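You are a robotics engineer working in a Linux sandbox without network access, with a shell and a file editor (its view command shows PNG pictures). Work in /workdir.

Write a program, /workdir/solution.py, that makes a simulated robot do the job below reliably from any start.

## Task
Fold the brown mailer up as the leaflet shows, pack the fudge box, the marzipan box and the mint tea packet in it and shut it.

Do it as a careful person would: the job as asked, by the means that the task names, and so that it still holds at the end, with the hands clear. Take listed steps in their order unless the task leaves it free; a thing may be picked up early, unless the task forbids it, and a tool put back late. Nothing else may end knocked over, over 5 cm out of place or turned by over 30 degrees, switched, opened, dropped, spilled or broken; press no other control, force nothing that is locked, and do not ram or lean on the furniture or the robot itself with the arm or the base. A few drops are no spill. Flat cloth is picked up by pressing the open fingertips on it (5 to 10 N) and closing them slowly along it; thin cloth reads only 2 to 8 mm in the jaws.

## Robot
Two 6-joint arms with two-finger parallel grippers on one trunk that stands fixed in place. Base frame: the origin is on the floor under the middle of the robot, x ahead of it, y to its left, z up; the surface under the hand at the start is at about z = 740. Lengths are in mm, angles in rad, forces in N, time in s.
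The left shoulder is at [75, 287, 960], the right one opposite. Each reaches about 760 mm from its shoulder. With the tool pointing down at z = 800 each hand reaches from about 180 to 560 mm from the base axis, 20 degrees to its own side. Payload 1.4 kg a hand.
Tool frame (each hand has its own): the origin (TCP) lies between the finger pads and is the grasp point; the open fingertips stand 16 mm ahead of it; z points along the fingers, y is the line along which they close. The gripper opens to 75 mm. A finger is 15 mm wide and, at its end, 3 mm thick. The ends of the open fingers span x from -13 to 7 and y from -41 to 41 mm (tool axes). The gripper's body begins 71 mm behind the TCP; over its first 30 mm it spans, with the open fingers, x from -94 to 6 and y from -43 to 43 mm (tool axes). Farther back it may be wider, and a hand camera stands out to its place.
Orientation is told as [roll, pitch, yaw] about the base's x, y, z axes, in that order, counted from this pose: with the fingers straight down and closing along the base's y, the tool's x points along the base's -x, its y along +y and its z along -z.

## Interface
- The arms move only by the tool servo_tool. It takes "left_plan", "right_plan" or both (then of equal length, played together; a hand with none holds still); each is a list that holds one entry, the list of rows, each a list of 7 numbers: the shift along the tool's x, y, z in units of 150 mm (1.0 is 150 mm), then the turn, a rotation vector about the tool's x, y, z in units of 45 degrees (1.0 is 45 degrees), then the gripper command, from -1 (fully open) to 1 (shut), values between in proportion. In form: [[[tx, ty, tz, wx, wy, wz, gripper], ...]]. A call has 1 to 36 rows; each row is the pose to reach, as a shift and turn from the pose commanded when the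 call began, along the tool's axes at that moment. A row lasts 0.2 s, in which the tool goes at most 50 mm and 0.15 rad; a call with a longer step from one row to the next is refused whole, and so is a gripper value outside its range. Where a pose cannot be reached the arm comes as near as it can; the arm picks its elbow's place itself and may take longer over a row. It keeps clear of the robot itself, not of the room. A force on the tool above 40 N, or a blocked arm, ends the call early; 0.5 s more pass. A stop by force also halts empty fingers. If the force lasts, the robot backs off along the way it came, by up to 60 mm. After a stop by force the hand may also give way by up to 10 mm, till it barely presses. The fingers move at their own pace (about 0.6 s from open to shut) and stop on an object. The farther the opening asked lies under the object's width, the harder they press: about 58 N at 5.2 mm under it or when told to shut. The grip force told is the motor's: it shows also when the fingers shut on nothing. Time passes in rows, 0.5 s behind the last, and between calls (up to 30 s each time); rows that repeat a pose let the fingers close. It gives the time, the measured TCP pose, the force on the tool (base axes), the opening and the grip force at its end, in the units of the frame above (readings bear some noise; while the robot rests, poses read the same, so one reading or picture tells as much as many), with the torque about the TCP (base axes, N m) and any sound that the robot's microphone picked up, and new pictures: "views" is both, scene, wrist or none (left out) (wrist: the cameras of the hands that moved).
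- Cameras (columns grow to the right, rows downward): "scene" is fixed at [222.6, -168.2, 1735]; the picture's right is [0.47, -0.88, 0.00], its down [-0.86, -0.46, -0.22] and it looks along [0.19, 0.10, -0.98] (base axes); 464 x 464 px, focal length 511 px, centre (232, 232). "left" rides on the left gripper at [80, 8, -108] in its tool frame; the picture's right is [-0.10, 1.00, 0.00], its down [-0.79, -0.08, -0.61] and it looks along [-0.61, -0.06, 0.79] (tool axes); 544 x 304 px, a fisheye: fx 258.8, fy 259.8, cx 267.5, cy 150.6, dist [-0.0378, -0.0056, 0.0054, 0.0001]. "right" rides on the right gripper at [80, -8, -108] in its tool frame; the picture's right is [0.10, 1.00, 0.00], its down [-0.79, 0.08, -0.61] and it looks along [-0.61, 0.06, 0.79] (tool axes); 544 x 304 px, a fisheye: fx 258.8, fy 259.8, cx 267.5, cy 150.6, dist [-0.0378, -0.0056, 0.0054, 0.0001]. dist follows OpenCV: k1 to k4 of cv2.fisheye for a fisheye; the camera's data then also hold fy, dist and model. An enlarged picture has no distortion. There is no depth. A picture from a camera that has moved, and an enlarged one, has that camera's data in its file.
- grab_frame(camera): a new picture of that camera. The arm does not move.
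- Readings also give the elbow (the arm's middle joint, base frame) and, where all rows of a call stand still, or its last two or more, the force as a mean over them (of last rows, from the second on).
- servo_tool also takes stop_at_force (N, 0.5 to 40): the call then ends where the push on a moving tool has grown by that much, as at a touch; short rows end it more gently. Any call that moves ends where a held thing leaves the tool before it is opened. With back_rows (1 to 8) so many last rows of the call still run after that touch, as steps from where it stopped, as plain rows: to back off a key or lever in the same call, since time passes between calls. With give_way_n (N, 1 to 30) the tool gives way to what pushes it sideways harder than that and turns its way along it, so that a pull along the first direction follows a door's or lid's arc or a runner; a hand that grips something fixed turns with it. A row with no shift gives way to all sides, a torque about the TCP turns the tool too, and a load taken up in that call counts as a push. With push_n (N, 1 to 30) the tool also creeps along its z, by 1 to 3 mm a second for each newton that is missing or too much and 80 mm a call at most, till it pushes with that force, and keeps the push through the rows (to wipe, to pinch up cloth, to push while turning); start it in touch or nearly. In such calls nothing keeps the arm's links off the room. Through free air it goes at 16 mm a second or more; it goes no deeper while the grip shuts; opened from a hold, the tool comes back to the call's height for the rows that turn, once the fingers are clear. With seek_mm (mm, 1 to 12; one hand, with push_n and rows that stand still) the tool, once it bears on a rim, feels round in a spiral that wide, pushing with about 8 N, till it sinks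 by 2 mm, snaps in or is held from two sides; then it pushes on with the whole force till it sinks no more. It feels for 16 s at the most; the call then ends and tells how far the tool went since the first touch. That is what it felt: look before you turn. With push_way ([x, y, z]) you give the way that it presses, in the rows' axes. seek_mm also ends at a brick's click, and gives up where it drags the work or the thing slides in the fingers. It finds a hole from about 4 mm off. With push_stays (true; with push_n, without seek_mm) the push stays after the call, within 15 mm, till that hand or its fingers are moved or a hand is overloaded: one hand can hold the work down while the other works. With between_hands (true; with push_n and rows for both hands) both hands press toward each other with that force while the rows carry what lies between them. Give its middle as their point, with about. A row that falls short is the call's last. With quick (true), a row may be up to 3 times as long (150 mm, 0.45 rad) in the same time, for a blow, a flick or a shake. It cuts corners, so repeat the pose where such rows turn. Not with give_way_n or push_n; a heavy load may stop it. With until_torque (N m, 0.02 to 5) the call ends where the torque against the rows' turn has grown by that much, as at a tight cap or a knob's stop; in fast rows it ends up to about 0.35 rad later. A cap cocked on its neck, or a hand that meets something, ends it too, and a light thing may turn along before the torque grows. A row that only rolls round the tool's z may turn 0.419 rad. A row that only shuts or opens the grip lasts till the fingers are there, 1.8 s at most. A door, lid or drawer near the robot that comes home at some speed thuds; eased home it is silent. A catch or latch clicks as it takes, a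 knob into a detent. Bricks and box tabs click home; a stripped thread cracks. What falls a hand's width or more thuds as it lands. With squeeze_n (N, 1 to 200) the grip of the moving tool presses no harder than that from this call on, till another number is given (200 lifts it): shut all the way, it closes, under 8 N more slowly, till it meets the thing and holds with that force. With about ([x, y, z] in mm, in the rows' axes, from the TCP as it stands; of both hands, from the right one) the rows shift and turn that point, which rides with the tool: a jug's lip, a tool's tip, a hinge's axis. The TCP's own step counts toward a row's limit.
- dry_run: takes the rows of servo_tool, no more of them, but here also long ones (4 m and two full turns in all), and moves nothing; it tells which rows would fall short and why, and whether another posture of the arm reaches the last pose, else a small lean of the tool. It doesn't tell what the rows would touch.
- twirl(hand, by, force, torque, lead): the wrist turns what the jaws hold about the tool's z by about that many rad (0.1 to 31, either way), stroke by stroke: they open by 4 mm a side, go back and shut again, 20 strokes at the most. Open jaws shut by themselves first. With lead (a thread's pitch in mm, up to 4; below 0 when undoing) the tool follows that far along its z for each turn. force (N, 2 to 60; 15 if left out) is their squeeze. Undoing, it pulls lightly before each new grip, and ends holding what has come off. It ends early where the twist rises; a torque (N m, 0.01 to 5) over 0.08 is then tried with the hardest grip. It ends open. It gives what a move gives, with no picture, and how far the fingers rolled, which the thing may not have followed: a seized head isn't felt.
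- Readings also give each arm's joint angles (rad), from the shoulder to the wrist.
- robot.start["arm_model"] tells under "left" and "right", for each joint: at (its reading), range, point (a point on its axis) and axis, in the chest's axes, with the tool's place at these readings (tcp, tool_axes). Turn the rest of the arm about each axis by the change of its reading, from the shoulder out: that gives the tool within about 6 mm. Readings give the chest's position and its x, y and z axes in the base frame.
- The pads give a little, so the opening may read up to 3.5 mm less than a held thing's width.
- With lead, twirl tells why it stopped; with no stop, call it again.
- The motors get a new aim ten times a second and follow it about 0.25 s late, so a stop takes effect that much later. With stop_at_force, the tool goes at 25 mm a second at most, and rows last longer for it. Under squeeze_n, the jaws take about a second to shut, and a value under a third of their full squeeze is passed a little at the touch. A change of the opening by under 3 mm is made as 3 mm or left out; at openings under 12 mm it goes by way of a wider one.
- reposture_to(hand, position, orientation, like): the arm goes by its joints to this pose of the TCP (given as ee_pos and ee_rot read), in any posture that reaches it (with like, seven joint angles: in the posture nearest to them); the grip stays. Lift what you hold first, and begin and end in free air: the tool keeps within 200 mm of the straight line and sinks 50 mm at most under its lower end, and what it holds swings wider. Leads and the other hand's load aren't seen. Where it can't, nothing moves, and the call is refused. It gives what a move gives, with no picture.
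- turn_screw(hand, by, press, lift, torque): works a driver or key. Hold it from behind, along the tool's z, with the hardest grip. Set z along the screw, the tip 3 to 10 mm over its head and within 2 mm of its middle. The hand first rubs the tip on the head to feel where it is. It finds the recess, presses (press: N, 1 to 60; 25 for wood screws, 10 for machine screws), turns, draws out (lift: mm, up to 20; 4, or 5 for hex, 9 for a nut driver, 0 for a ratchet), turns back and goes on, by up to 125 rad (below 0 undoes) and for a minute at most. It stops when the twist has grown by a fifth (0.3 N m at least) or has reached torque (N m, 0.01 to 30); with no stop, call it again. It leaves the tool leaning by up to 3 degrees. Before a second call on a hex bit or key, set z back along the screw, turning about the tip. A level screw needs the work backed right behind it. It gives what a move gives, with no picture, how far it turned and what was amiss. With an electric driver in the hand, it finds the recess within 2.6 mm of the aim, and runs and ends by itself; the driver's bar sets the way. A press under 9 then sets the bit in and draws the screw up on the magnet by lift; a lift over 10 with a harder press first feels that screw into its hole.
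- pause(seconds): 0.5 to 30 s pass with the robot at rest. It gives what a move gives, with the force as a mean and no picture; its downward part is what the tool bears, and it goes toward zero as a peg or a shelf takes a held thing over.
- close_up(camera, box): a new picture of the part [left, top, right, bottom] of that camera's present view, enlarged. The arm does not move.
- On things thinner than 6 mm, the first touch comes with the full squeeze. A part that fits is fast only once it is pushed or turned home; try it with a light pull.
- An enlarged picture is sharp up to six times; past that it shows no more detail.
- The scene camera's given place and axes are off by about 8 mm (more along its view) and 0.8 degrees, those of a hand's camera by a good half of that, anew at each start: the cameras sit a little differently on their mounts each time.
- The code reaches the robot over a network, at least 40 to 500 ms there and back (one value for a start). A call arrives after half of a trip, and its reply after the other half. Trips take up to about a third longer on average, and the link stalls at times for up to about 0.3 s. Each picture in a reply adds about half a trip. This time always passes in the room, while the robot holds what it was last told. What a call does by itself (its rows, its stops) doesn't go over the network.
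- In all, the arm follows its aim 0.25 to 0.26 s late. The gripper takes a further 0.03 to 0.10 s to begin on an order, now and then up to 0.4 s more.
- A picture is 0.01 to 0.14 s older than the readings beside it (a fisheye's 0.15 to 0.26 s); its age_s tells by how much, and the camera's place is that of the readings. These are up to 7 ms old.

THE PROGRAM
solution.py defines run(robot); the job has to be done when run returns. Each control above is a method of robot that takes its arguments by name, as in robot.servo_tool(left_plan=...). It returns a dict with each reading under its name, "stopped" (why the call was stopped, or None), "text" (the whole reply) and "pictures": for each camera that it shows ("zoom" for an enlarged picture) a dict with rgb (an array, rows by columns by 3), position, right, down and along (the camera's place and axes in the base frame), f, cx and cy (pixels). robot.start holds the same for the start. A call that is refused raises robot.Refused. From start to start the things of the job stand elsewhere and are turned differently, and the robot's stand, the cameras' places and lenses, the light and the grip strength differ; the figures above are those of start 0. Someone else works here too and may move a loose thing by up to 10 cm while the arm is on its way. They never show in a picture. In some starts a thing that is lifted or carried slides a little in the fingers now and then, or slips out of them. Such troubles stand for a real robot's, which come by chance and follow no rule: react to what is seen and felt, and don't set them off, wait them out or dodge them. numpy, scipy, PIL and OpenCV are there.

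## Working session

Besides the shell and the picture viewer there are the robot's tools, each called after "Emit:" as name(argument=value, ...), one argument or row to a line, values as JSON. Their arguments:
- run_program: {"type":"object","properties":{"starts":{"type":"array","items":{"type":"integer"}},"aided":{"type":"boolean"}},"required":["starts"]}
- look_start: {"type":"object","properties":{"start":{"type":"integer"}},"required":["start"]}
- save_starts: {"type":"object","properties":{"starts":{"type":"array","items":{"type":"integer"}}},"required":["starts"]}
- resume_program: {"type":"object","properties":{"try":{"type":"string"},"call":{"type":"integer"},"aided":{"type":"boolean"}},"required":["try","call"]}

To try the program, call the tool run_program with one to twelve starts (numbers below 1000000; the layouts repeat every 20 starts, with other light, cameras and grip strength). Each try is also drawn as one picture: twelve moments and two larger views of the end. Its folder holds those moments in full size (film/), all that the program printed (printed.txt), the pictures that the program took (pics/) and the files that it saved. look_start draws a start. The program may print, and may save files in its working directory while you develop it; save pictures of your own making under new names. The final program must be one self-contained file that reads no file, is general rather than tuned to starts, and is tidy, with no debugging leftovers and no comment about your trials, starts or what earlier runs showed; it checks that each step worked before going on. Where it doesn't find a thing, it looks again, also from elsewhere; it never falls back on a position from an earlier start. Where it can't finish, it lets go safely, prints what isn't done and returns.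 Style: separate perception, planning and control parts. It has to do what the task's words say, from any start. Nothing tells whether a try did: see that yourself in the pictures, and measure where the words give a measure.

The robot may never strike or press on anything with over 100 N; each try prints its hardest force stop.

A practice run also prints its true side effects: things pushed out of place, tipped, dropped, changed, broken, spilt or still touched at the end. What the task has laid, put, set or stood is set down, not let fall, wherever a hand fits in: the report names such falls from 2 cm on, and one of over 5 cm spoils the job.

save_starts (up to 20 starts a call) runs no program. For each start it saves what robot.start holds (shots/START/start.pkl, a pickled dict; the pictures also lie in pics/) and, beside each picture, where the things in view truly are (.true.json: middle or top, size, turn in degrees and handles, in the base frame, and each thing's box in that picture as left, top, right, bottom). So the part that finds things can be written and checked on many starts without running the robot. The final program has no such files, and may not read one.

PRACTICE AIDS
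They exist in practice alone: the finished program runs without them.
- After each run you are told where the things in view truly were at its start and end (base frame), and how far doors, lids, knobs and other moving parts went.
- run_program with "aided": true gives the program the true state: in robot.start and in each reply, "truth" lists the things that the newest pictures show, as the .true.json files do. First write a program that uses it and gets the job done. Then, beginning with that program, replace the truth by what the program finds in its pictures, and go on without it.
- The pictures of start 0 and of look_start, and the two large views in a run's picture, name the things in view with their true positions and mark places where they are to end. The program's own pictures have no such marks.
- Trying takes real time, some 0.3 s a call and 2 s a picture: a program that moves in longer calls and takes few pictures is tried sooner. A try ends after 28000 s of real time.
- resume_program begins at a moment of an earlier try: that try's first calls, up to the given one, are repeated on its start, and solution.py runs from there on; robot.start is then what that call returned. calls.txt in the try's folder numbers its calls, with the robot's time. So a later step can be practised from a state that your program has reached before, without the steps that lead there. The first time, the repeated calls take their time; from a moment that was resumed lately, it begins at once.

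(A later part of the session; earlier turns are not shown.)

```bash
cd /workdir && cat src/f_plan.py
```

```text
# ---------------------------------------------------------------- planning: keys
# Keys are planned in the mailer's axes for the left hand and the left side. The right hand gets their mirror image.

OPEN = 75.0
WORK_X, FLAT_X, OVERFOLD_X, WORK_Y = 365.0, (325.0, 345.0), 300.0, (-60.0, 120.0)
MIRROR = np.diag([1.0, -1.0, 1.0, 1.0])
BACK_EAR, FRONT_EAR = "left back ear", "left front ear"
TRAY = {"back": 90}


class Key:
    """A pose of the tool, its opening, and the force and moment (N m) that it is to exert there."""

    def __init__(self, t, width, force=(0, 0, 0), at=None, moment=(0, 0, 0)):
        self.t, self.width = t, width
        self.force, self.moment = vec(*force), vec(*moment)
        self.at = apply(t, TIP) if at is None else vec(*at)

    def moved(self, motion):
        matrix = motion[:3, :3]
        return Key(motion @ self.t, self.width, matrix @ self.force, apply(motion, self.at), matrix @ self.moment)

    def off(self, u=0, v=0, z=0, back=0, width=None):
        """The key without its load, shifted, drawn back along the fingers, or with another opening."""
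        return Key(shift(u, v, z) @ self.t @ shift(0, 0, -back), self.width if width is None else width)

    def on_side(self, side):
        if side == "left":
            return self
        flip = vec(1, -1, 1)
        return Key(MIRROR @ self.t @ MIRROR, self.width, flip * self.force, flip * self.at, -flip * self.moment)


def attitude(yaw, near, out):
    """Fingers down and turned by yaw; then the hand leans towards the robot and to the left."""
    up = unit(vec(-np.tan(np.radians(near)), np.tan(np.radians(out)), 1))
    axis = np.cross(UP, up)
    return rotation(axis / np.sinc(np.arccos(up[2]) / np.pi)) @ rotation(UP * np.radians(yaw)) @ FINGERS_DOWN


def leaning(near, out):
    """Fingers that close along v, leaning towards the robot and then rolled to the left."""
    return rotation(-X * np.radians(out)) @ rotation(-Y * np.radians(near)) @ FINGERS_DOWN


def key_at(point, matrix, width, tool_point=TIP, force=(0, 0, 0)):
    """The key that puts a point of the tool at a point and exerts a force there."""
    return Key(pose(matrix, vec(*point) - matrix @ tool_point), width, force, point)


def low_corner(matrix, y):
    """The lower corner of a fingertip."""
    return vec(6 if matrix[2, 0] < 0 else -7, y, 16)


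def spot(name, angles, u, v, z=0):
    return apply(folded(name, angles), (u, v, z))


def carried(grip, name, angles):
    """For a tool pose that grips a panel at some angles: the tool's pose as a function of the angles."""
    relative = inverse(folded(name, angles)) @ grip
    return lambda new_angles: folded(name, new_angles) @ relative


# ---------------------------------------------------------------- planning: looking

def lookout(yaw, near, out, place):
    return Key(pose(attitude(yaw, near, out), place), OPEN)


REST = lookout(-10, 0, 15, (-40, 215, 190))
OTHER_LOOKOUTS = [lookout(-90, 0, 24, (0, 185, 230)), lookout(-20, 15, 15, (10, 215, 260))]
CALIBRATION_LOOKOUTS = [lookout(10, 32, 10, (80, 130, 130)), lookout(-60, 20, 40, (30, 130, 110)),
                        lookout(-90, 0, 12, (10, 130, 150)), lookout(25, 5, 35, (-30, 170, 110)), REST]
LID_LOOKOUT = lookout(-90, 0, 42, (-30, 145, 95))
TRAY_LOOKOUT = lookout(0, 12, 0, (-35, 8, 140))
ITEM_LOOKOUTS = [lookout(0, 12, 0, (60, 260, 190)), lookout(0, 30, 0, (140, 190, 170)),
                 lookout(0, 0, 0, (-70, 300, 200)), lookout(30, 15, 0, (60, 330, 190))]


# ---------------------------------------------------------------- planning: the flat blank

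def slide_key(z, press=0):
    """Shut fingertips over the flat side wall."""
    return key_at((40, 118, CARD + z), FINGERS_DOWN, 0, force=-press * UP)


def drag_keys(start, end, press):
    """A fingertip that presses on the blank drags it from one pose to another; it overshoots, as friction holds it back."""
    way = (end[:3, 3] - start[:3, 3]) / max(distance(start, end), 10)
    return [Key(t, 0, press * (way / 2 - UP)) for t in (start, shift(9 * way) @ end)]


def press_key(place, z, press=0):
    """Both open fingertips on the blank, to pin it."""
    return key_at((*place, CARD + z), attitude(-90, 0, 28), 60, (6, 0, 16), -press * UP)


def ear_key(angle, yaw, lean, depth, push, lift):
    """The outer finger's pad against the edge or the underside of the back ear."""
    frame, matrix = folded(BACK_EAR, {BACK_EAR: angle}), attitude(yaw, 10, lean)
    along, normal = frame[:3, 1], frame[:3, 2]
    tip = apply(frame, (86, 144, 0)) + depth * (matrix[:, 2] if matrix[:, 2] @ normal < 0 else -along)
    return key_at(tip, matrix, 40, low_corner(matrix, 20), lift * normal - push * along)


def ear_lift():
    """The pad rubs the flat ear's edge up off the table."""
    return [ear_key(*row) for row in ((0, 12, 9, 0, 11, 0), (4, 12, 9, 0, 11, 0.5), (8, 12, 9, 0, 11, 1),
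                                      (12, 11, 10, 0, 11, 1), (16, 10, 12, 0, 11, 1), (20, 9, 15, 0, 11, 1.5),
                                      (25, 7, 20, 0, 10, 1.5), (30, 5, 25, 0, 9, 2), (37, 3, 30, 0, 8, 2.5),
                                      (45, 0, 33, 0, 7, 3), (52, 0, 33, 0, 6, 3))]


def ear_sweep(angle, top):
    """The finger gets under the raised ear and sweeps it far over, since it springs back."""
    depth = min((54 * sin(angle) - 3) / cos(30), 20)
    rows = [(37, 32, depth, 4, 1.5), (50, 33, depth, 3, 2), (62, 30, 14, 1, 2), (75, 26, 15, 0, 2), (90, 22, 16, 0, 2.5),
            (110, 18, 16, 0, 3), (130, 15, 16, 0, 3), (top, 15, 16, 0, 3.5)]
    rows = [(angle, 30, depth, 0, 0), (angle + 5, 30, depth, 3, 0.5)] + [row for row in rows if row[0] > angle + 10]
    return [ear_key(a, 0, *rest) for a, *rest in rows]


# ---------------------------------------------------------------- planning: front and back walls

EAR_PAD = vec(-4, 0, 5)


def ear_grip(angles, u):
    """The jaws round the raised back ear, which is the handle for the back wall."""
    spin = min(angles["back"] - angles["base"], 44)
    t = tool_pose(vec(u, EAR_V + 42, CARD / 2), vec(-sin(spin), -cos(spin), 0), -UP, EAR_PAD)
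    return Key(folded(BACK_EAR, angles) @ t, 30)


def back_wall_key(grip, wall, press, pull, limit):
    """The hand that holds the ear at an angle of the back wall; past a limit the ear turns in the pads."""
    place = apply(grip({"back": wall, BACK_EAR: 89}), EAR_PAD)
    matrix = grip({"back": min(wall, limit), BACK_EAR: 89})[:3, :3]
    return Key(pose(matrix, place - matrix @ EAR_PAD), 0, (-pull, 0, -press), place)


def lid_down_key(wall, gap=0):
    """Shut fingertips on the lid's inside: they lay it on the table, which tips the base up."""
    return key_at(spot("back", {"back": wall}, 160, 40, CARD + gap), attitude(0, 22, 0), 0)


def front_grip(tilt, wall, width, v=35, depth=32, spin=20):
    """The jaws round the front wall."""
    t = tool_pose(vec(-BASE_U - depth, v, CARD / 2), vec(cos(spin), -sin(spin), 0), UP)
    return Key(folded("front", {"base": tilt, "front": wall}) @ t, width)


def front_wall_key(tilt, wall, moment, press=None):
    """The hand folds the front wall, and bears down on the crease so that the base stays on its back edge."""
    press = moment * 1000 / (2 * BASE_U) if press is None else press
    return Key(front_grip(tilt, wall, 0).t, 0, -press * UP, spot("base", {"base": tilt}, -BASE_U, 35), moment * Y)


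def front_ear_sweep(angle, top):
    """Shut fingertips push the front ear round, far past the right angle."""
    hinge, keys = vec(-61, EAR_V, 30), []
    for a in [angle - 24] + [a for a in (0, 25, 50, 75, 100, 115, 128) if angle - 5 < a < top - 8] + [top]:
        along, normal = vec(sin(a), cos(a), 0), vec(cos(a), -sin(a), 0)
        tip = hinge + along * 46 - normal * np.interp(a, (0, 25, 100, 146), (11, 16, 8, 6)) + UP * np.interp(a, (0, 90), (-3, 2))
        keys.append(key_at(tip, attitude(-90, 0, np.interp(a, (25, 120), (20, 42))), 0, force=normal * max(a, 0) / 38))
    return keys


# ---------------------------------------------------------------- planning: rolling a side wall

def roll_key(v, z, out, width, near, push, u):
    return key_at((u, v, z), leaning(near, out), width, (0, width / 2, 16), -push * Y)


def straddle_key(z, out, width, near, u):
    """The outer finger props the outer wall while the inner finger folds the inner wall down."""
    matrix, outer = leaning(near, out), vec(u, 96, z)
    inner = outer - matrix[:, 1] * width
    lever = (inner - (0, 88, 66))[1:]
    fold = np.degrees(np.arctan2(-lever[0], lever[1])) % 360
    folding = (280 + 1.2 * fold) / max(np.hypot(*lever), 20) * vec(0, -cos(fold), -sin(fold))
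    at = outer if out > 3 else vec(u, 96, 62)
    propping = max(0, (480 - np.cross(inner - (0, BASE_V, 0), folding)[0]) / at[2] + 1.5)
    return Key(key_at(outer, matrix, width, (0, width / 2, 16)).t, width, folding - propping * Y, at,
               np.cross(inner - at, folding) / 1000)


def roll_sweep():
    """From under the side's edge to the outer wall standing upright between the fingers."""
    return [roll_key(*row) for row in ((212, 22, 50, 0, 8, 0, 30), (196, 48, 48, 0, 12, 1, 30), (182, 62, 48, 15, 20, 2, 25),
                                       (160, 62, 48, 46, 28, 3, 15), (135, 56, 48, 60, 32, 4, 10),
                                       (114, 52, 48, 60, 34, 5, 8))]


def roll_over():
    return [straddle_key(*row) for row in ((48, 48, 58, 36, 8), (50, 35, 46, 38, 10), (52, 18, 35, 41, 12),
                                           (48, 6, 29, 44, 22), (38, 0, 25, 48, 32), (28, 0, 23, 49, 40))]


def clamp_key(width=0, push=0, press=0):
    """The jaws round the rolled wall; the palm can press its top strip down."""
    return Key(roll_key(90, 28, 0, 0, 48, 0, 34).t, width, (0, -push, -press), (-35, 90, 67))


class Holder:
    """The hand that holds the mailer down with a force at a point, and with a moment that keeps the back wall up."""

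    def __init__(self, t, at, press, moment):
        self.t, self.at, self.press, self.moment = t, at, press, moment

    def key(self, tilt=0, push=0, prop=0):
        """It can tilt the mailer about its own side, which lifts the other side, or brace it against the other hand."""
        return Key(turn(X, -tilt, (0, BASE_V, 0)) @ self.t, 0, (0, -push, -self.press), self.at, (prop, -self.moment, 0))


# ---------------------------------------------------------------- planning: the items

CARRY_Z, GATE_U, GATE_V = 30.0, -25.0, 205.0
PACKING_PITCH, FETCHING_PITCHES = 18.0, (18.0, 6.0, -6.0, -18.0, 36.0)
SLOTS = {"fudge box": 49.0, "mint tea packet": -50.0, "marzipan box": 0.0}
TRAY_RIM = Shape(np.eye(4), [0 if name in ("base", "lid", "flap") or "wing" in name else 90 for name in NAMES]).rim[::2]


def hand_beside(box, place):
    return "left" if place[1, 3] > box[1, 3] else "right"


def item_grip(pitch):
    """The tool's pose on an item, whose origin is the middle of its underside."""
    return tool_pose(vec(-np.clip(pitch, -18, 18), 0, 7), vec(sin(pitch), 0, -cos(pitch)), Y, (0, 0, 12))


class Carriage:
    """A grip on an item and the item's poses on its way, judged by the arm's reach and the hand's clearance."""

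    def __init__(self, arm, pitch, route, obstacles):
        self.grip, self.route = item_grip(pitch), route
        tools = [blend(a, b, part) @ self.grip for a, b in zip(route[1:], route[2:]) for part in np.linspace(0, 1, 6)]
        room = min(arm.room(t) for t in tools[::2] + tools[-1:])
        gap = min(hand_gap(t, obstacles) for t in tools + [shift(z * UP) @ tools[0] for z in (-CARRY_Z, 50, 100)])
        self.feasible = room > -0.1 and gap > 10
        self.merit = (self.feasible + min(room, 0.05) + min(gap, 22) / 200 - abs(pitch - PACKING_PITCH) / 1000
                      - abs(yaw_of(inverse(route[0]) @ route[-1])) / 5000)


def best_carriage(arm, place, goal, obstacles, pitches=(PACKING_PITCH,)):
    """The best way to take an item by either end and bring it, low over the table, to above a goal."""
    carriages = []
    for start in (place, place @ turn(UP, 180)):
        lifted, high = (shift(CARRY_Z * UP) @ t for t in (start, goal))
        (x, y, z), (goal_x, goal_y, _) = lifted[:3, 3], high[:3, 3]
        vias = [pose(t[:3, :3], position) for t, position in
                ((high, (x, y, z)), (lifted, (goal_x, goal_y, z)), (lifted, (x, goal_y, z)), (high, (x, goal_y, z)))]
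        carriages += [Carriage(arm, pitch, [start, lifted, via, high], obstacles)
                      for via in [blend(lifted, high, 0.5)] + vias for pitch in pitches]
    return max(carriages, key=lambda carriage: carriage.merit)


def packing_carriage(arms, place, tray):
    """The hand on an item's side, and how it brings the item to the gate beside the tray."""
    hand = hand_beside(tray, place)
    return hand, best_carriage(arms[hand], place, tray @ shift(GATE_U, SIDE[hand] * GATE_V, 0), apply(tray, TRAY_RIM))


def handier_y(arms, place, tray):
    """The nearest place across the table for the tray at which an item can be packed; None if there is none."""
    ys = sorted(range(-90, 151, 30), key=lambda y: abs(y - tray[1, 3]))
    return next((y for y in ys if packing_carriage(arms, place, on_table(WORK_X, y, 0))[1].feasible), None)


def free_slot(name, spans):
    """Where across the tray an item goes, given the spans of those in it, and how high the floor is there."""
    def room(v):
        return min([max(low - v, v - high) - ITEMS[name][1] / 2 for low, high in spans] + [8])

    v = max(np.arange(-50.0, 51), key=lambda v: room(v) - abs(v - SLOTS[name]) / 200)
    return (v, 0.0) if room(v) > 0 else (0.0, ITEMS[name][2])


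def footprint(name, place, margin=0.0):
    half = ITEMS[name][:2] / 2 + np.asarray(margin)
    return apply(place, [(a * half[0], b * half[1], 0) for a, b in ((1, 1), (-1, 1), (-1, -1), (1, -1))])


def overlapping(a, b):
    return cv2.intersectConvexConvex(*(cv2.convexHull(np.float32(p)[:, :2].copy()) for p in (a, b)))[0] > 0


def work_areas(box, goal):
    """What the blank sweeps on its way to a goal and in its later shifts, and where the fingers work beside it."""
    flat = [np.c_[panel.outline, 0 * panel.outline[:, 0]] for panel in PANELS.values()]
    areas = [np.vstack([apply(blend(box, goal, part), corners) for part in (0, 0.5, 1)]) for corners in flat]
    x, y, _ = goal[:3, 3]
    for x_range, v in (((x + 70, x + 120), 185), ((OVERFOLD_X - 55, WORK_X + 60), 226), ((WORK_X + 15, WORK_X + 45), 245)):
        areas.append(np.array([(along, y + s * v) for along in x_range for s in (1, -1)]))
    return areas


def in_the_way(name, place, areas):
    return any(overlapping(footprint(name, place, 8), area) for area in areas)


def free_spots(name, items, ground, box, areas):
    """Places on an item's side of the mailer with room for it and the fingers, outside some areas; the nearest first."""
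    here = items[name]
    others = [footprint(other, place, 12) for other, place in items.items() if other != name]
    side = np.sign(apply(inverse(box), here[:3, 3])[1])
    spots = [box @ shift(u, side * v, 0) for u in range(10, 236, 25) for v in range(210, 290, 15)]
    spots = [spot for spot in spots if not in_the_way(name, spot, areas)
             and not any(overlapping(footprint(name, spot, 12), other) for other in others)
             and ground.share_free(footprint(name, spot, (4, 22))) > 0.97]
    return sorted(spots, key=lambda spot: distance(spot, here) + 2 * abs(apply(inverse(box), spot[:3, 3])[1]))


def work_place(box, items, ground):
    """Where the flat blank is worked: near the middle of the free table, with few items to be moved out of the way."""
    def trouble(goal):
        areas = work_areas(box, goal)
        hindering = [name for name, place in items.items() if in_the_way(name, place, areas)]
        return abs(goal[1, 3] - middle) + sum(25 if free_spots(name, items, ground, goal, areas) else 200 for name in hindering)

    x, middle = np.clip(box[0, 3], *FLAT_X), ground.middle(box[1, 3])
    return min((on_table(x, np.clip(middle + aside, *WORK_Y), 0) for aside in range(-40, 41, 10)), key=trouble)


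# ---------------------------------------------------------------- planning: flap, wings and lid

def flap_grip(lid, flap, width=0, moment=0, push=0):
    """The jaws round the tuck flap."""
    angles = {**TRAY, "lid": lid, "flap": flap}
    t = folded("flap", angles) @ tool_pose(vec(FLAP_U + 26, 45, CARD / 2), vec(-cos(45), -sin(45), 0), -UP)
    return Key(t, width, -folded("lid", angles)[:3, 2] * push, spot("lid", angles, FLAP_U, 45, CARD / 2), -moment * Y)


def wing_key(lid, wing, width, push=0, reach=40, gap=0):
    """The front finger's tip on the outside of the wing; the rear finger props the lid."""
    frame, matrix = folded("left wing", {**TRAY, "lid": lid, "left wing": wing}), attitude(90, 0, 58)
    corner = low_corner(matrix, -np.sign(matrix[0, 1]) * width / 2)
    return key_at(apply(frame, (180, WING_V + reach, -gap)), matrix, width, corner, frame[:3, 2] * push)


def wing_sweep(lid, angle):
    rows = ((28, 52, 3, 41), (52, 54, 3, 40), (80, 54, 4, 36), (100, 52, 5, 37), (118, 46, 5), (135, 36, 4), (150, 26, 2),
            (160, 13))
    return [wing_key(lid, angle, 54, gap=gap) for gap in (25, 5)] + [wing_key(lid, *row) for row in rows if row[0] > angle + 5]


FLAP_REACH, LID_REACH = 35.0, 70.0


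def corner_hand(near):
    return rotation(-Y * np.radians(near)) @ attitude(-90, 0, 35)


def corner_moments(lid, flap, rest):
    """The moments (N mm) with which flap and lid spring back."""
    return np.clip(11.5 * (flap - rest), 0, 170 + 3 * flap), np.clip(14 * lid, 0, 200 + 3 * lid)


def tuck_key(lid, flap, rest, gap=0):
    """The front finger bends the flap and so draws the lid down."""
    angles = {**TRAY, "lid": lid, "flap": flap}
    front = spot("flap", angles, FLAP_U + FLAP_REACH, 8, -gap)
    levers = [front - spot("lid", angles, FLAP_U, 8, CARD / 2), front - (BASE_U, 8, 64.5)]
    push, lift = np.linalg.solve([(-lever[2], lever[0]) for lever in levers], corner_moments(lid, flap, rest))
    return key_at(front, corner_hand(0), 66, (6, -33, 16), (min(push, 8) / 2, 0, lift))


def pinch_key(lid, flap, rest, slack=0):
    """The fingertips pinch the corner of flap and lid: the front one bends the flap in, the rear one lowers the lid."""
    angles = {**TRAY, "lid": lid, "flap": flap}
    front, rear = spot("flap", angles, FLAP_U + FLAP_REACH, 8), spot("lid", angles, LID_U + LID_REACH, 8)
    span, (flap_moment, lid_moment) = rear - front, corner_moments(lid, flap, rest)
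    bending = flap_moment / FLAP_REACH
    lowering = max(0, lid_moment - bending * (FLAP_REACH + (FLAP_U - LID_U) * cos(flap))) / LID_REACH
    bending, lowering = bending * folded("flap", angles)[:3, 2], lowering * folded("lid", angles)[:3, 2]
    width = np.linalg.norm(span) + slack
    t = key_at(front, corner_hand(max(np.degrees(np.arctan2(span[2], span[0])), 4)), width, (6, -width / 2, 16)).t
    return Key(t, width, bending + lowering, front, np.cross(span, lowering) / 1000)


def backstop_key(gap, push=0):
    """Shut fingertips behind the back wall."""
    matrix = attitude(-32, -14, 55)
    return key_at((BASE_U + CARD / 2 + gap, -6, 48), matrix, 0, (6, 0, 16), -push * X)


def lid_key(lid, press, near=-4, width=OPEN, push=0):
    """The rear finger's tip on the lid."""
    point = spot("lid", {**TRAY, "lid": lid}, LID_U + LID_REACH, 8)
    return key_at(point, corner_hand(near), width, (6, width / 2, 16), (push, 0, -press))
```

```bash
cd /workdir && cat src/g_control.py src/h_job.py dev/exp.py
```

```text
# ---------------------------------------------------------------- control: the arms

SAG = vec(0, 0, 2)


class Control:
    """Turns key poses into rows for the servo tool and keeps the latest readings."""

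    def __init__(self, robot):
        self.robot, self.reading, self.clicks = robot, robot.start, 0
        self.arms = {hand: Arm(robot.start, hand) for hand in SIDE}
        self.errors = {hand: ArmError(arm, hand) for hand, arm in self.arms.items()}
        self.aim = {hand: self.measured(hand) for hand in SIDE}
        self.opening = {hand: self.width(hand) for hand in SIDE}

    def measured(self, hand):
        matrix = Rotation.from_euler("xyz", self.reading[hand + "_ee_rot"]).as_matrix() @ FINGERS_DOWN
        return pose(matrix, self.reading[hand + "_ee_pos"])

    def tool(self, hand):
        """Where the tool truly is."""
        return self.errors[hand].true_pose(self.measured(hand))

    def width(self, hand):
        return self.reading[hand + "_width"]

    def force(self, hand):
        return vec(*self.reading[hand + "_wrist_force"])

    def resync(self, hand):
        """In free air the hand rests near its command: what lies beyond the joints' friction is a lost count."""
        here, aim = self.measured(hand), self.aim[hand]
        off = here[:3, 3] + SAG - aim[:3, 3]
        twist = rotvec_of(here @ inverse(aim))
        self.aim[hand] = pose(rotation(twist - np.clip(twist, -0.012, 0.012)) @ aim[:3, :3],
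                              aim[:3, 3] + off - np.clip(off, -1.5, 1.5))

    def between(self, stations, step):
        """Rows that lead from the present aim through the stations, none longer than a step."""
        rows = {hand: [(self.aim[hand], self.opening[hand])] for hand in stations}
        for index in range(max(len(way) for way in stations.values())):
            goals = {hand: way[min(index, len(way) - 1)] for hand, way in stations.items()}
            ways = [inverse(rows[hand][-1][0]) @ goal for hand, (goal, _) in goals.items()]
            count = int(np.ceil(max(max(np.linalg.norm(way[:3, 3]) / step, np.linalg.norm(rotvec_of(way)) / 0.13, 1)
                                    for way in ways) - 1e-6))
            for hand, (goal, width) in goals.items():
                origin = rows[hand][-1][0]
                rows[hand] += [(blend(origin, goal, (k + 1) / count), width) for k in range(count)]
        return {hand: way[1:] for hand, way in rows.items()}

    def command(self, hand, key):
        arm, error = self.arms[hand], self.errors[hand]
        return arm.eased(key.t, lambda t: arm.loaded(error.read_pose(t), key.force, key.at, key.moment))

    def rows(self, plans, step, hold):
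        """The poses and openings, row by row and all within reach, that lead each hand through its keys."""
        rows = self.between({hand: [(self.command(hand, key), key.width) for key in keys] for hand, keys in plans.items()}, step)
        rows = self.between({hand: [(self.arms[hand].eased(t, margin=REACH_MARGIN / 3), width) for t, width in way]
                             for hand, way in rows.items()}, step)
        return {hand: way + way[-1:] * hold for hand, way in rows.items()}

    def call(self, rows, **options):
        for hand, way in rows.items():
            ways = [(inverse(self.aim[hand]) @ t, width) for t, width in way]
            options[hand + "_plan"] = [[[*(t[:3, 3] / 150), *(rotvec_of(t) / (np.pi / 4)), 1 - 2 * width / OPEN]
                                        for t, width in ways]]
            if "push_n" in options:
                options["push_way"] = list(self.aim[hand][:3, :3].T @ -UP)
        self.reading = self.robot.servo_tool(**options)
        self.clicks += str(self.reading.get("heard")).count("click")
        for hand, way in rows.items():
            self.aim[hand], self.opening[hand] = way[-1]
        short = [hand for hand in rows if any(name.startswith(hand + " hand out of") for name in self.reading)]
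        for hand in SIDE if self.reading["stopped"] else short:
            self.aim[hand] = self.measured(hand)
        return not (self.reading["stopped"] or short)

    def move(self, plans, step=30.0, hold=1, views="none", free=False, through_slips=True, **options):
        """Leads the hands through their keys; tells whether they got to the end."""
        rows = self.rows(plans, step, hold)
        standing = {hand: [(self.aim[hand], self.opening[hand])] for hand in SIDE if hand not in plans}
        while any(rows.values()):
            last = all(len(way) <= 36 for way in rows.values())
            if self.call({hand: way[:36] for hand, way in rows.items()}, views=views if last else "none", **options):
                rows = {hand: way[36:] for hand, way in rows.items()}
                continue
            slip = re.search(r"row (\d+).*left the tool", self.reading["stopped"] or "")
            if not (slip and through_slips):
                return False
            rows = self.between({**standing, **{hand: way[int(slip[1]) - 1:] for hand, way in rows.items()}}, step)
        for hand in plans if free else ():
            self.resync(hand)
        return True

    def pause(self, seconds):
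        self.reading = self.robot.pause(seconds=seconds)

    def picture(self, hand):
        """The picture that came with the latest readings, or else a new one."""
        pictures = self.reading.get("pictures", {})
        return (pictures if hand in pictures else self.robot.grab_frame(camera=hand)["pictures"])[hand]


# ---------------------------------------------------------------- control: hands and eyes at the mailer

HOLDS_CARD, ROLLED_WIDTH = 1.0, 11.5


class Hindered(Exception):
    """An attempt has to be broken off; it may be made again."""


class Unfinished(Exception):
    """A step cannot be done."""


def named(side, angles):
    """Crease angles planned for the left side under their names for a side, and the other way round."""
    if side == "left":
        return dict(angles)
    return {re.sub("left|right", lambda word: OTHER[word[0]], name): angle for name, angle in angles.items()}


class Bench:
    """Moves the hands in the mailer's axes and looks at the mailer."""

    def __init__(self, robot):
        self.control = Control(robot)
        self.sight = Sight(self.control.errors)
        self.frame, self.home = on_table(WORK_X, 0, 0), None
        self.resting, self.locked = set(), set()

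    @property
    def angles(self):
        return self.sight.belief.angles

    def near_hand(self):
        return "left" if self.frame[1, 3] > 0 else "right"

    def tool(self, hand):
        """The tool's pose in the mailer's axes, as the left hand would have it."""
        t = inverse(self.frame) @ self.control.tool(hand)
        return t if hand == "left" else MIRROR @ t @ MIRROR

    def move(self, plans, **options):
        """Leads the hands through keys in the base's axes."""
        self.resting -= set(plans)
        if not self.control.move(plans, **options):
            raise Hindered(self.control.reading["stopped"] or "a pose is out of reach")

    def go_both(self, plans, **options):
        self.move({hand: [key.on_side(hand).moved(self.frame) for key in keys] for hand, keys in plans.items()}, **options)

    def go(self, hand, *keys, **options):
        self.go_both({hand: keys}, **options)

    def approach(self, hand, *keys):
        """Goes through free air to the last key and checks from there that the mailer lies as expected."""
        self.go(hand, *keys, step=40, hold=2, free=True, views="wrist")
        self.glance([hand])

    def grasp(self, hand, key, back=55):
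        """Takes the card that a key's open jaws surround, coming along the fingers."""
        self.approach(hand, key.off(back=back, z=65), key.off(back=back))
        self.go(hand, key, step=15)
        self.go(hand, key.off(width=0), hold=4, squeeze_n=200)
        self.check_hold(hand)

    def bear_down(self, hand, key):
        """Nears a pressing key from just above it and then feels for its force."""
        eased = key.moved(shift(3 * UP))
        self.go(hand, eased, step=5)
        self.go(hand, eased, hold=4, push_n=-key.force[2])

    def check_hold(self, hand):
        if self.control.width(hand) < HOLDS_CARD:
            raise Hindered(f"the {hand} hand holds no card")

    def let_go(self, hand, width=34, back=70):
        key = Key(self.tool(hand), self.control.opening[hand])
        self.go(hand, key, key.off(width=width), key.off(width=width), key.off(back=back, width=width), free=True, squeeze_n=200)

    def in_reach(self, hand, lookout):
        """A lookout in the base's axes: square to the robot and not too far out, however the mailer lies."""
        return lookout.on_side(hand).moved(on_table(*np.clip(self.frame[:2, 3], (330, -90), (370, 130)), 0))

    def rest(self, *hands, views="none"):
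        """Takes the hands up and out to where they overlook the mailer; one after the other if need be."""
        def go_out(movers):
            plans = {}
            for hand in movers:
                here = Key(self.tool(hand), self.control.opening[hand])
                lifted = here.off(v=25, z=np.clip(150 - here.t[2, 3], 0, None)).on_side(hand).moved(self.frame)
                plans[hand] = [lifted, self.in_reach(hand, REST)][hand in self.resting:]
            self.move(plans, step=45, hold=2, free=True, views=views, squeeze_n=200)
            self.resting |= set(movers)

        try:
            go_out(hands)
        except Hindered:
            for hand in sorted(hands, key=lambda hand: -self.tool(hand)[2, 3]):
                go_out([hand])

    def get_clear(self, *hands):
        """Lets go of whatever the hands touch and draws them back."""
        for hand in sorted(set(hands) - self.resting):
            self.control.resync(hand)
            try:
                self.let_go(hand, min(OPEN, self.control.width(hand) + 24))
            except Hindered:
                pass

    def shots(self, hands):
        return [self.sight.shot(hand, self.control.picture(hand), self.control.measured(hand)) for hand in hands]

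    def shots_from(self, lookout):
        """Pictures of both hands from a lookout, or from as near to it as they get."""
        self.resting = set()
        self.control.move({hand: [self.in_reach(hand, lookout)] for hand in SIDE}, step=45, hold=2, free=True, views="wrist")
        return self.shots(SIDE)

    def follow_belief(self):
        box = self.sight.belief.box
        self.frame = shift(box[:3, 3]) @ turn(UP, yaw_of(box))

    def glance(self, hands, slide=3.0):
        prior = self.sight.belief.assuming(self.folded_creases(), 2, slide=slide)
        fit = self.sight.refine(self.shots(hands), prior)
        if fit.against > 12 and fit.share < 0.45:
            raise Hindered("the mailer is not where it was")
        self.follow_belief()

    def folded_creases(self):
        return {name: angle for name, angle in self.angles.items() if abs(angle) > 5 and name not in self.locked}

    def lock(self, angles):
        self.locked |= set(angles)
        self.sight.adopt(self.sight.belief.knowing(angles))

    def survey(self, outcomes=({},), measure=(), slide=8.0):
        """Finds out which outcome came about and where the mailer is; looks from elsewhere while that is unclear."""
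        self.rest(*SIDE, views="wrist")
        shots = self.shots(SIDE)
        before = self.sight.belief.assuming(self.folded_creases(), 3, slide=slide)
        priors = [before.assuming(outcome) for outcome in outcomes]
        for lookout in [None] + OTHER_LOOKOUTS:
            shots += self.shots_from(lookout) if lookout else []
            best, *rivals = self.sight.ranked(shots, priors)
            rivals = [rival for rival in rivals if any(abs(rival.angles[name] - best.angles[name]) > 8 for name in measure)]
            if (best.share > GOOD_SHARE and all(best.doubt(name) < 3.5 for name in measure)
                    and all(rival.score < best.score - 6 for rival in rivals)):
                break
        if not self.resting:
            self.rest(*SIDE)
        if best.share < 0.55:
            raise Unfinished("the mailer cannot be made out")
        self.sight.adopt(best)
        self.follow_belief()

    def calibrate(self):
        """Finds the blank, and learns from views of it how the hands and their cameras truly lie."""
        control, sight, seen = self.control, self.sight, []

        def note():
            for hand in SIDE:
                seen.append((hand, control.picture(hand), control.measured(hand)))
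                sight.learn_camera(*seen[-1], control.width(hand))
            return [sight.shot(*view) for view in seen[-2:]]

        for lookout in [None, REST] + OTHER_LOOKOUTS:
            if lookout:
                self.shots_from(lookout)
            if sight.find_blank(note()):
                break
        else:
            raise Unfinished("the blank was not found")
        self.follow_belief()
        for lookout in [REST] + CALIBRATION_LOOKOUTS:
            self.shots_from(lookout)
            note()
        self.resting = set(SIDE)
        shots = [sight.shot(*view) for view in seen]
        sight.adopt(Belief.at_start(sight.belief.box).assuming(slide=10))
        for pair in zip(shots[::2], shots[1::2]):
            if sight.refine(pair, sight.belief).share <= GOOD_SHARE:
                sight.refine(pair, sight.belief.searched(pair))
        self.follow_belief()
        sight.map_ground(shots)
        sight.spot_items(shots, ITEMS)

import pickle,glob,traceback,time,copy
np.set_printoptions(precision=1,suppress=True,linewidth=200)
LOG=open('log.txt','w')
def log(*a): LOG.write(' '.join(map(str,a))+'\n'); LOG.flush()
def tname(n): return n.replace('brown mailer ','').replace('outer wall','outer').replace('inner wall','inner').replace('wall top','top').replace('lid wing','wing').replace('tuck flap','flap').replace(' wall','')
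def abbr(n): return n.replace('left ','L').replace('right ','R').replace('front ear','fe').replace('back ear','be').replace('outer','out').replace('inner','in')
class Spy:
    """Wraps the robot: logs every call with the truth."""
    def __init__(s,robot): s.r=robot; s.start=robot.start; s.Refused=robot.Refused; s.job=None; s.ang={}; s.tbox=None; s.tilt=0; s.items={}; s.shown={}; s.n=0; s.truth(robot.start)
    def truth(s,r):
        o=[]
        for t in r.get('truth',[]):
            if t['name']=='brown mailer':
                s.tbox=on_table(*t['centre'][:2],t['yaw']+90); s.tilt=t['tilt']; m='M%s%.0f'%(vec(*t['centre'][:2]),t['yaw']+90)+(' t%d'%t['tilt'] if t['tilt'] else '')
                if m!=s.shown.get('M'): o.append(m); s.shown['M']=m
            elif 'now' in t and 'mailer' in t['name']:
                n=tname(t['name']); s.ang[n]=t['now']
                if abs(t['now']-s.shown.get(n,0))>1.5: o.append('%s=%.0f'%(abbr(n),t['now'])); s.shown[n]=t['now']
            elif t['name'] in ITEMS: s.items[t['name']]=t
        return ' '.join(sorted(o))
    def __getattr__(s,name):
        def f(**k):
            if WATCH and name=='servo_tool' and s.job.stage in WATCH: k['views']='wrist'
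            r=getattr(s.r,name)(**k); s.n+=1; j=s.job; t='#%.1f '%r['clock']
            if name!='grab_frame':
                j.control.reading=r; Q=j.frame[:3,:3].T
                for h in SIDE:
                    if h+'_plan' in k: t+='%s%s F%s w%.0f%s '%(h[0].upper(),apply(inverse(j.frame)@j.control.tool(h),TIP).round(),(Q@j.control.force(h)).round(),r[h+'_width'],'/%.0f'%r[h+'_finger_force'] if r[h+'_finger_force']>3 and r[h+'_width']>3 else '')
            ex={k[:26]:str(v)[:70] for k,v in r.items() if k=='heard' or 'out of' in k}
            log(t,(r['stopped'] or '').replace('the force on the tool passed its ','').replace('stopped in ','')[:60],s.truth(r),ex or ''); return r
        return f
JOINT=False; WATCH=(); FIX=False; FIRST=0; LAST=99
class Dev(Job):
    MEMORY=('packed','home','locked')
    def __init__(s,robot):
        s.spy=Spy(robot); s.spy.job=s; Job.__init__(s,s.spy); s.stage=-1; s.states=[]; s.data=[]; s.sg=0
    def move(s,plans,**k):
        for h,keys in plans.items():
            c=s.control; A=c.arms[h]
            m=min([A.room(A.loaded(c.errors[h].read_pose(q.t),q.force,q.at,q.moment)) for q in keys if np.linalg.norm(q.force)>1]+[1])
            if m<REACH_MARGIN: log('EASED',h[0],'%.2f'%m,traceback.extract_stack()[-4].name,traceback.extract_stack()[-4].lineno)
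        try: return Job.move(s,plans,**k)
        finally:
            for h in plans if JOINT else ():
                c=s.control; A=c.arms[h]; key=plans[h][-1]; q=lambda t: A.solve(t)[0]; rd=c.errors[h].read_pose(key.t); cm=c.command(h,key)
                log('   want',apply(inverse(s.frame)@key.t,TIP).round(),'room %.2f'%A.room(cm),'lean %.0f/%.0f'%tuple(np.degrees(np.arcsin(t[0,2])) for t in (c.tool(h),key.t)))
    def dump(s):
        r=s.control.reading; S=s.sight; b=S.belief
        s.states.append(dict(clock=r['clock'],pos={h:vec(*r[h+'_ee_pos']) for h in SIDE},stage=s.stage,aim=dict(s.control.aim),opening=dict(s.control.opening),frame=s.frame,resting=set(s.resting),
            belief=(b.errors,b.box,b.angles,b.covariance),ground=S.ground and S.ground.free,items=dict(S.items),casts=S.casts,mounts=S.mounts,ang=dict(s.spy.ang),extra={k:copy.deepcopy(getattr(s,k)) for k in getattr(s,'MEMORY',())}))
        pickle.dump(s.states,open('state3.pkl','wb'))
    def restore(s):
        r=s.spy.start; c=[]
        for f in sorted(glob.glob('/workdir/runs/*/state3.pkl'))[::-1][:150]:
            for st in pickle.load(open(f,'rb')): c.append((abs(st['clock']-r['clock'])*.3+sum(abs(vec(*r[h+'_ee_pos'])-st['pos'][h]).sum() for h in SIDE),-len(c),st,f))
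        d,_,st,f=min(c,key=lambda x:(round(x[0],1),-x[1])); log('resume',round(d,1),f[14:28],'stage',st['stage'])
        s.control.aim=dict(st['aim']); s.control.opening=dict(st['opening']); s.frame=st['frame']; s.resting=st['resting']; S=s.sight
        S.adopt(Belief(*st['belief'])); S.items=st['items']; S.casts=st['casts']; S.mounts=st['mounts']; s.spy.ang={**st['ang'],**s.spy.ang}; s.spy.shown=dict(s.spy.ang)
        S.ground=Ground.__new__(Ground); S.ground.free=st['ground'] if st.get('ground') is not None else np.ones((120,220),bool)
        for k,v in st['extra'].items(): setattr(s,k,v)
        return st['stage']
    def shots(s,hands):
        out=Job.shots(s,hands)
        for sh in out: s.keep(sh)
        return out
    def keep(s,sh):
        p={k:v for k,v in s.control.picture(sh.hand).items() if k!='rgb'} if sh.hand in s.control.reading.get('pictures',{}) else None
        if p: sh.raw=(sh.hand,p,cv2.imencode('.png',sh.view.rgb)[1],sh.read)
    def compare(s):
        b=s.sight.belief; T=s.spy
        if T.tbox is None: return ''
        A={**T.ang,'base':T.tilt}; o=''
        if T.tilt<3: o='d%s%.1f'%((b.box[:2,3]-T.tbox[:2,3]).round(),yaw_of(b.box)-yaw_of(T.tbox))
        return o+' '+' '.join('%s:%.0f/%.0f'%(abbr(n),b.angles[n],A[n]) for n in A if abs(b.angles[n]-A[n])>3.5 and n not in s.locked)
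    def record(s,kind,shots,priors):
        s.data.append(dict(kind=kind,stage=s.stage,clock=s.control.reading['clock'],shots=[getattr(sh,'raw',None) for sh in shots],priors=[(p.errors,p.box,p.angles,p.covariance) for p in priors],ang={**s.spy.ang,'base':s.spy.tilt},tbox=s.spy.tbox,items=dict(s.spy.items)))
    def survey(s,outcomes=({},),measure=(),*a,**k):
        n=[]; S=s.sight; ranked=Sight.ranked
        def spy(shots,priors): n[:]=[shots,priors]; return ranked(S,shots,priors)
        S.ranked=spy
        try: Job.survey(s,outcomes,measure,*a,**k)
        finally:
            if n: s.record('survey',*n)
        b=S.belief; log('SURVEY n%d sh%.2f'%(len(n[0]),b.share),' '.join('%s=%.0f~%.1f'%(abbr(m),b.angles[m],b.doubt(m)) for m in measure),s.compare())
        if FIX and s.spy.tbox is not None:
            A={**s.spy.ang,'base':s.spy.tilt if s.spy.tilt>3 else 0}; bad={m:A[m] for m in A if abs(A[m]-b.angles[m])>7}
            if bad: log('FIXED',[abbr(m) for m in bad]); S.adopt(n[1][0].assuming(A,1,slide=10).searched(n[0]).fitted(n[0])); s.follow_belief()
        s.dump()
    def glance(s,hands,*a,**k):
        S=s.sight; n=[]; h=hands[0]; pre=inverse(s.frame)@s.control.tool(h)
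        def spy(shots,prior): n[:]=[shots,[prior],Sight.refine(S,shots,prior)]; return n[2]
        S.refine=spy
        try: Job.glance(s,hands,*a,**k)
        finally:
            del S.refine; s.record('glance',*n[:2]); post=inverse(s.frame)@s.control.tool(h)
            log('  glance sh%.2f/%d'%(n[2].share,n[2].support),(apply(post,TIP)-apply(pre,TIP)).round(),s.compare())
    def calibrate(s):
        Job.calibrate(s); log('CAL',[len(s.sight.mounts[h]) for h in SIDE],s.sight.belief.share.round(2),s.compare(),list(s.sight.items),s.sight.belief.errors); s.dump()
    def fetch(s,name,h,c):
        t=s.spy.items.get(name); p=c.route[0]
        if t: log('fetch',name[:4],(p[:2,3]-t['centre'][:2]).round(),'%.0f'%wrap(yaw_of(p)-t['yaw'],180),'at',p[:2,3].round(),'yaw %.0f merit %.2f'%(yaw_of(p),c.merit),'pitch %.0f'%np.degrees(np.arcsin(c.grip[0,2])),'to',c.route[-1][:2,3].round())
        return Job.fetch(s,name,h,c)
    def is_shut(s):
        r=Job.is_shut(s); log('shut?',r,'%.1f~%.1f sh%.2f'%(s.angles['lid'],s.sight.belief.doubt('lid'),s.sight.belief.share),s.spy.ang.get('lid')); return r
    def is_packed(s,name):
        n=name in s.packed or name in s.sight.items; r=Job.is_packed(s,name); t=s.spy.items.get(name)
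        if not n: log('packed?',name[:4],r and vec(*s.packed[name]),t and s.spy.tbox is not None and (apply(inverse(s.spy.tbox),t['centre']).round(),'%.0f'%wrap(t['yaw']-yaw_of(s.spy.tbox),180),t.get('tilt')))
        return r
def print(*a): log('!!',*a)
def run(robot):
    j=Dev(robot); t0=time.process_time()
    try:
        first=j.restore() if robot.start['clock']>0.5 else 0
        main(j,first)
    except Exception: log('!!',traceback.format_exc()[-300:])
    log('END stage',j.stage,'cpu %d'%(time.process_time()-t0),'calls',j.spy.n,{abbr(k):round(v) for k,v in j.spy.ang.items()})
    pickle.dump(dict(data=j.data,casts=j.sight.casts,mounts=j.sight.mounts,start={k:v for k,v in robot.start.items() if k!='pictures'}),open('data3.pkl','wb'))
def steps(j,first,last=99):
    for i,(name,f) in enumerate(j.steps()):
        if first<=i<=last and not(i==0 and j.sight.belief): j.stage=i; log('== %d'%i,name); f()
```

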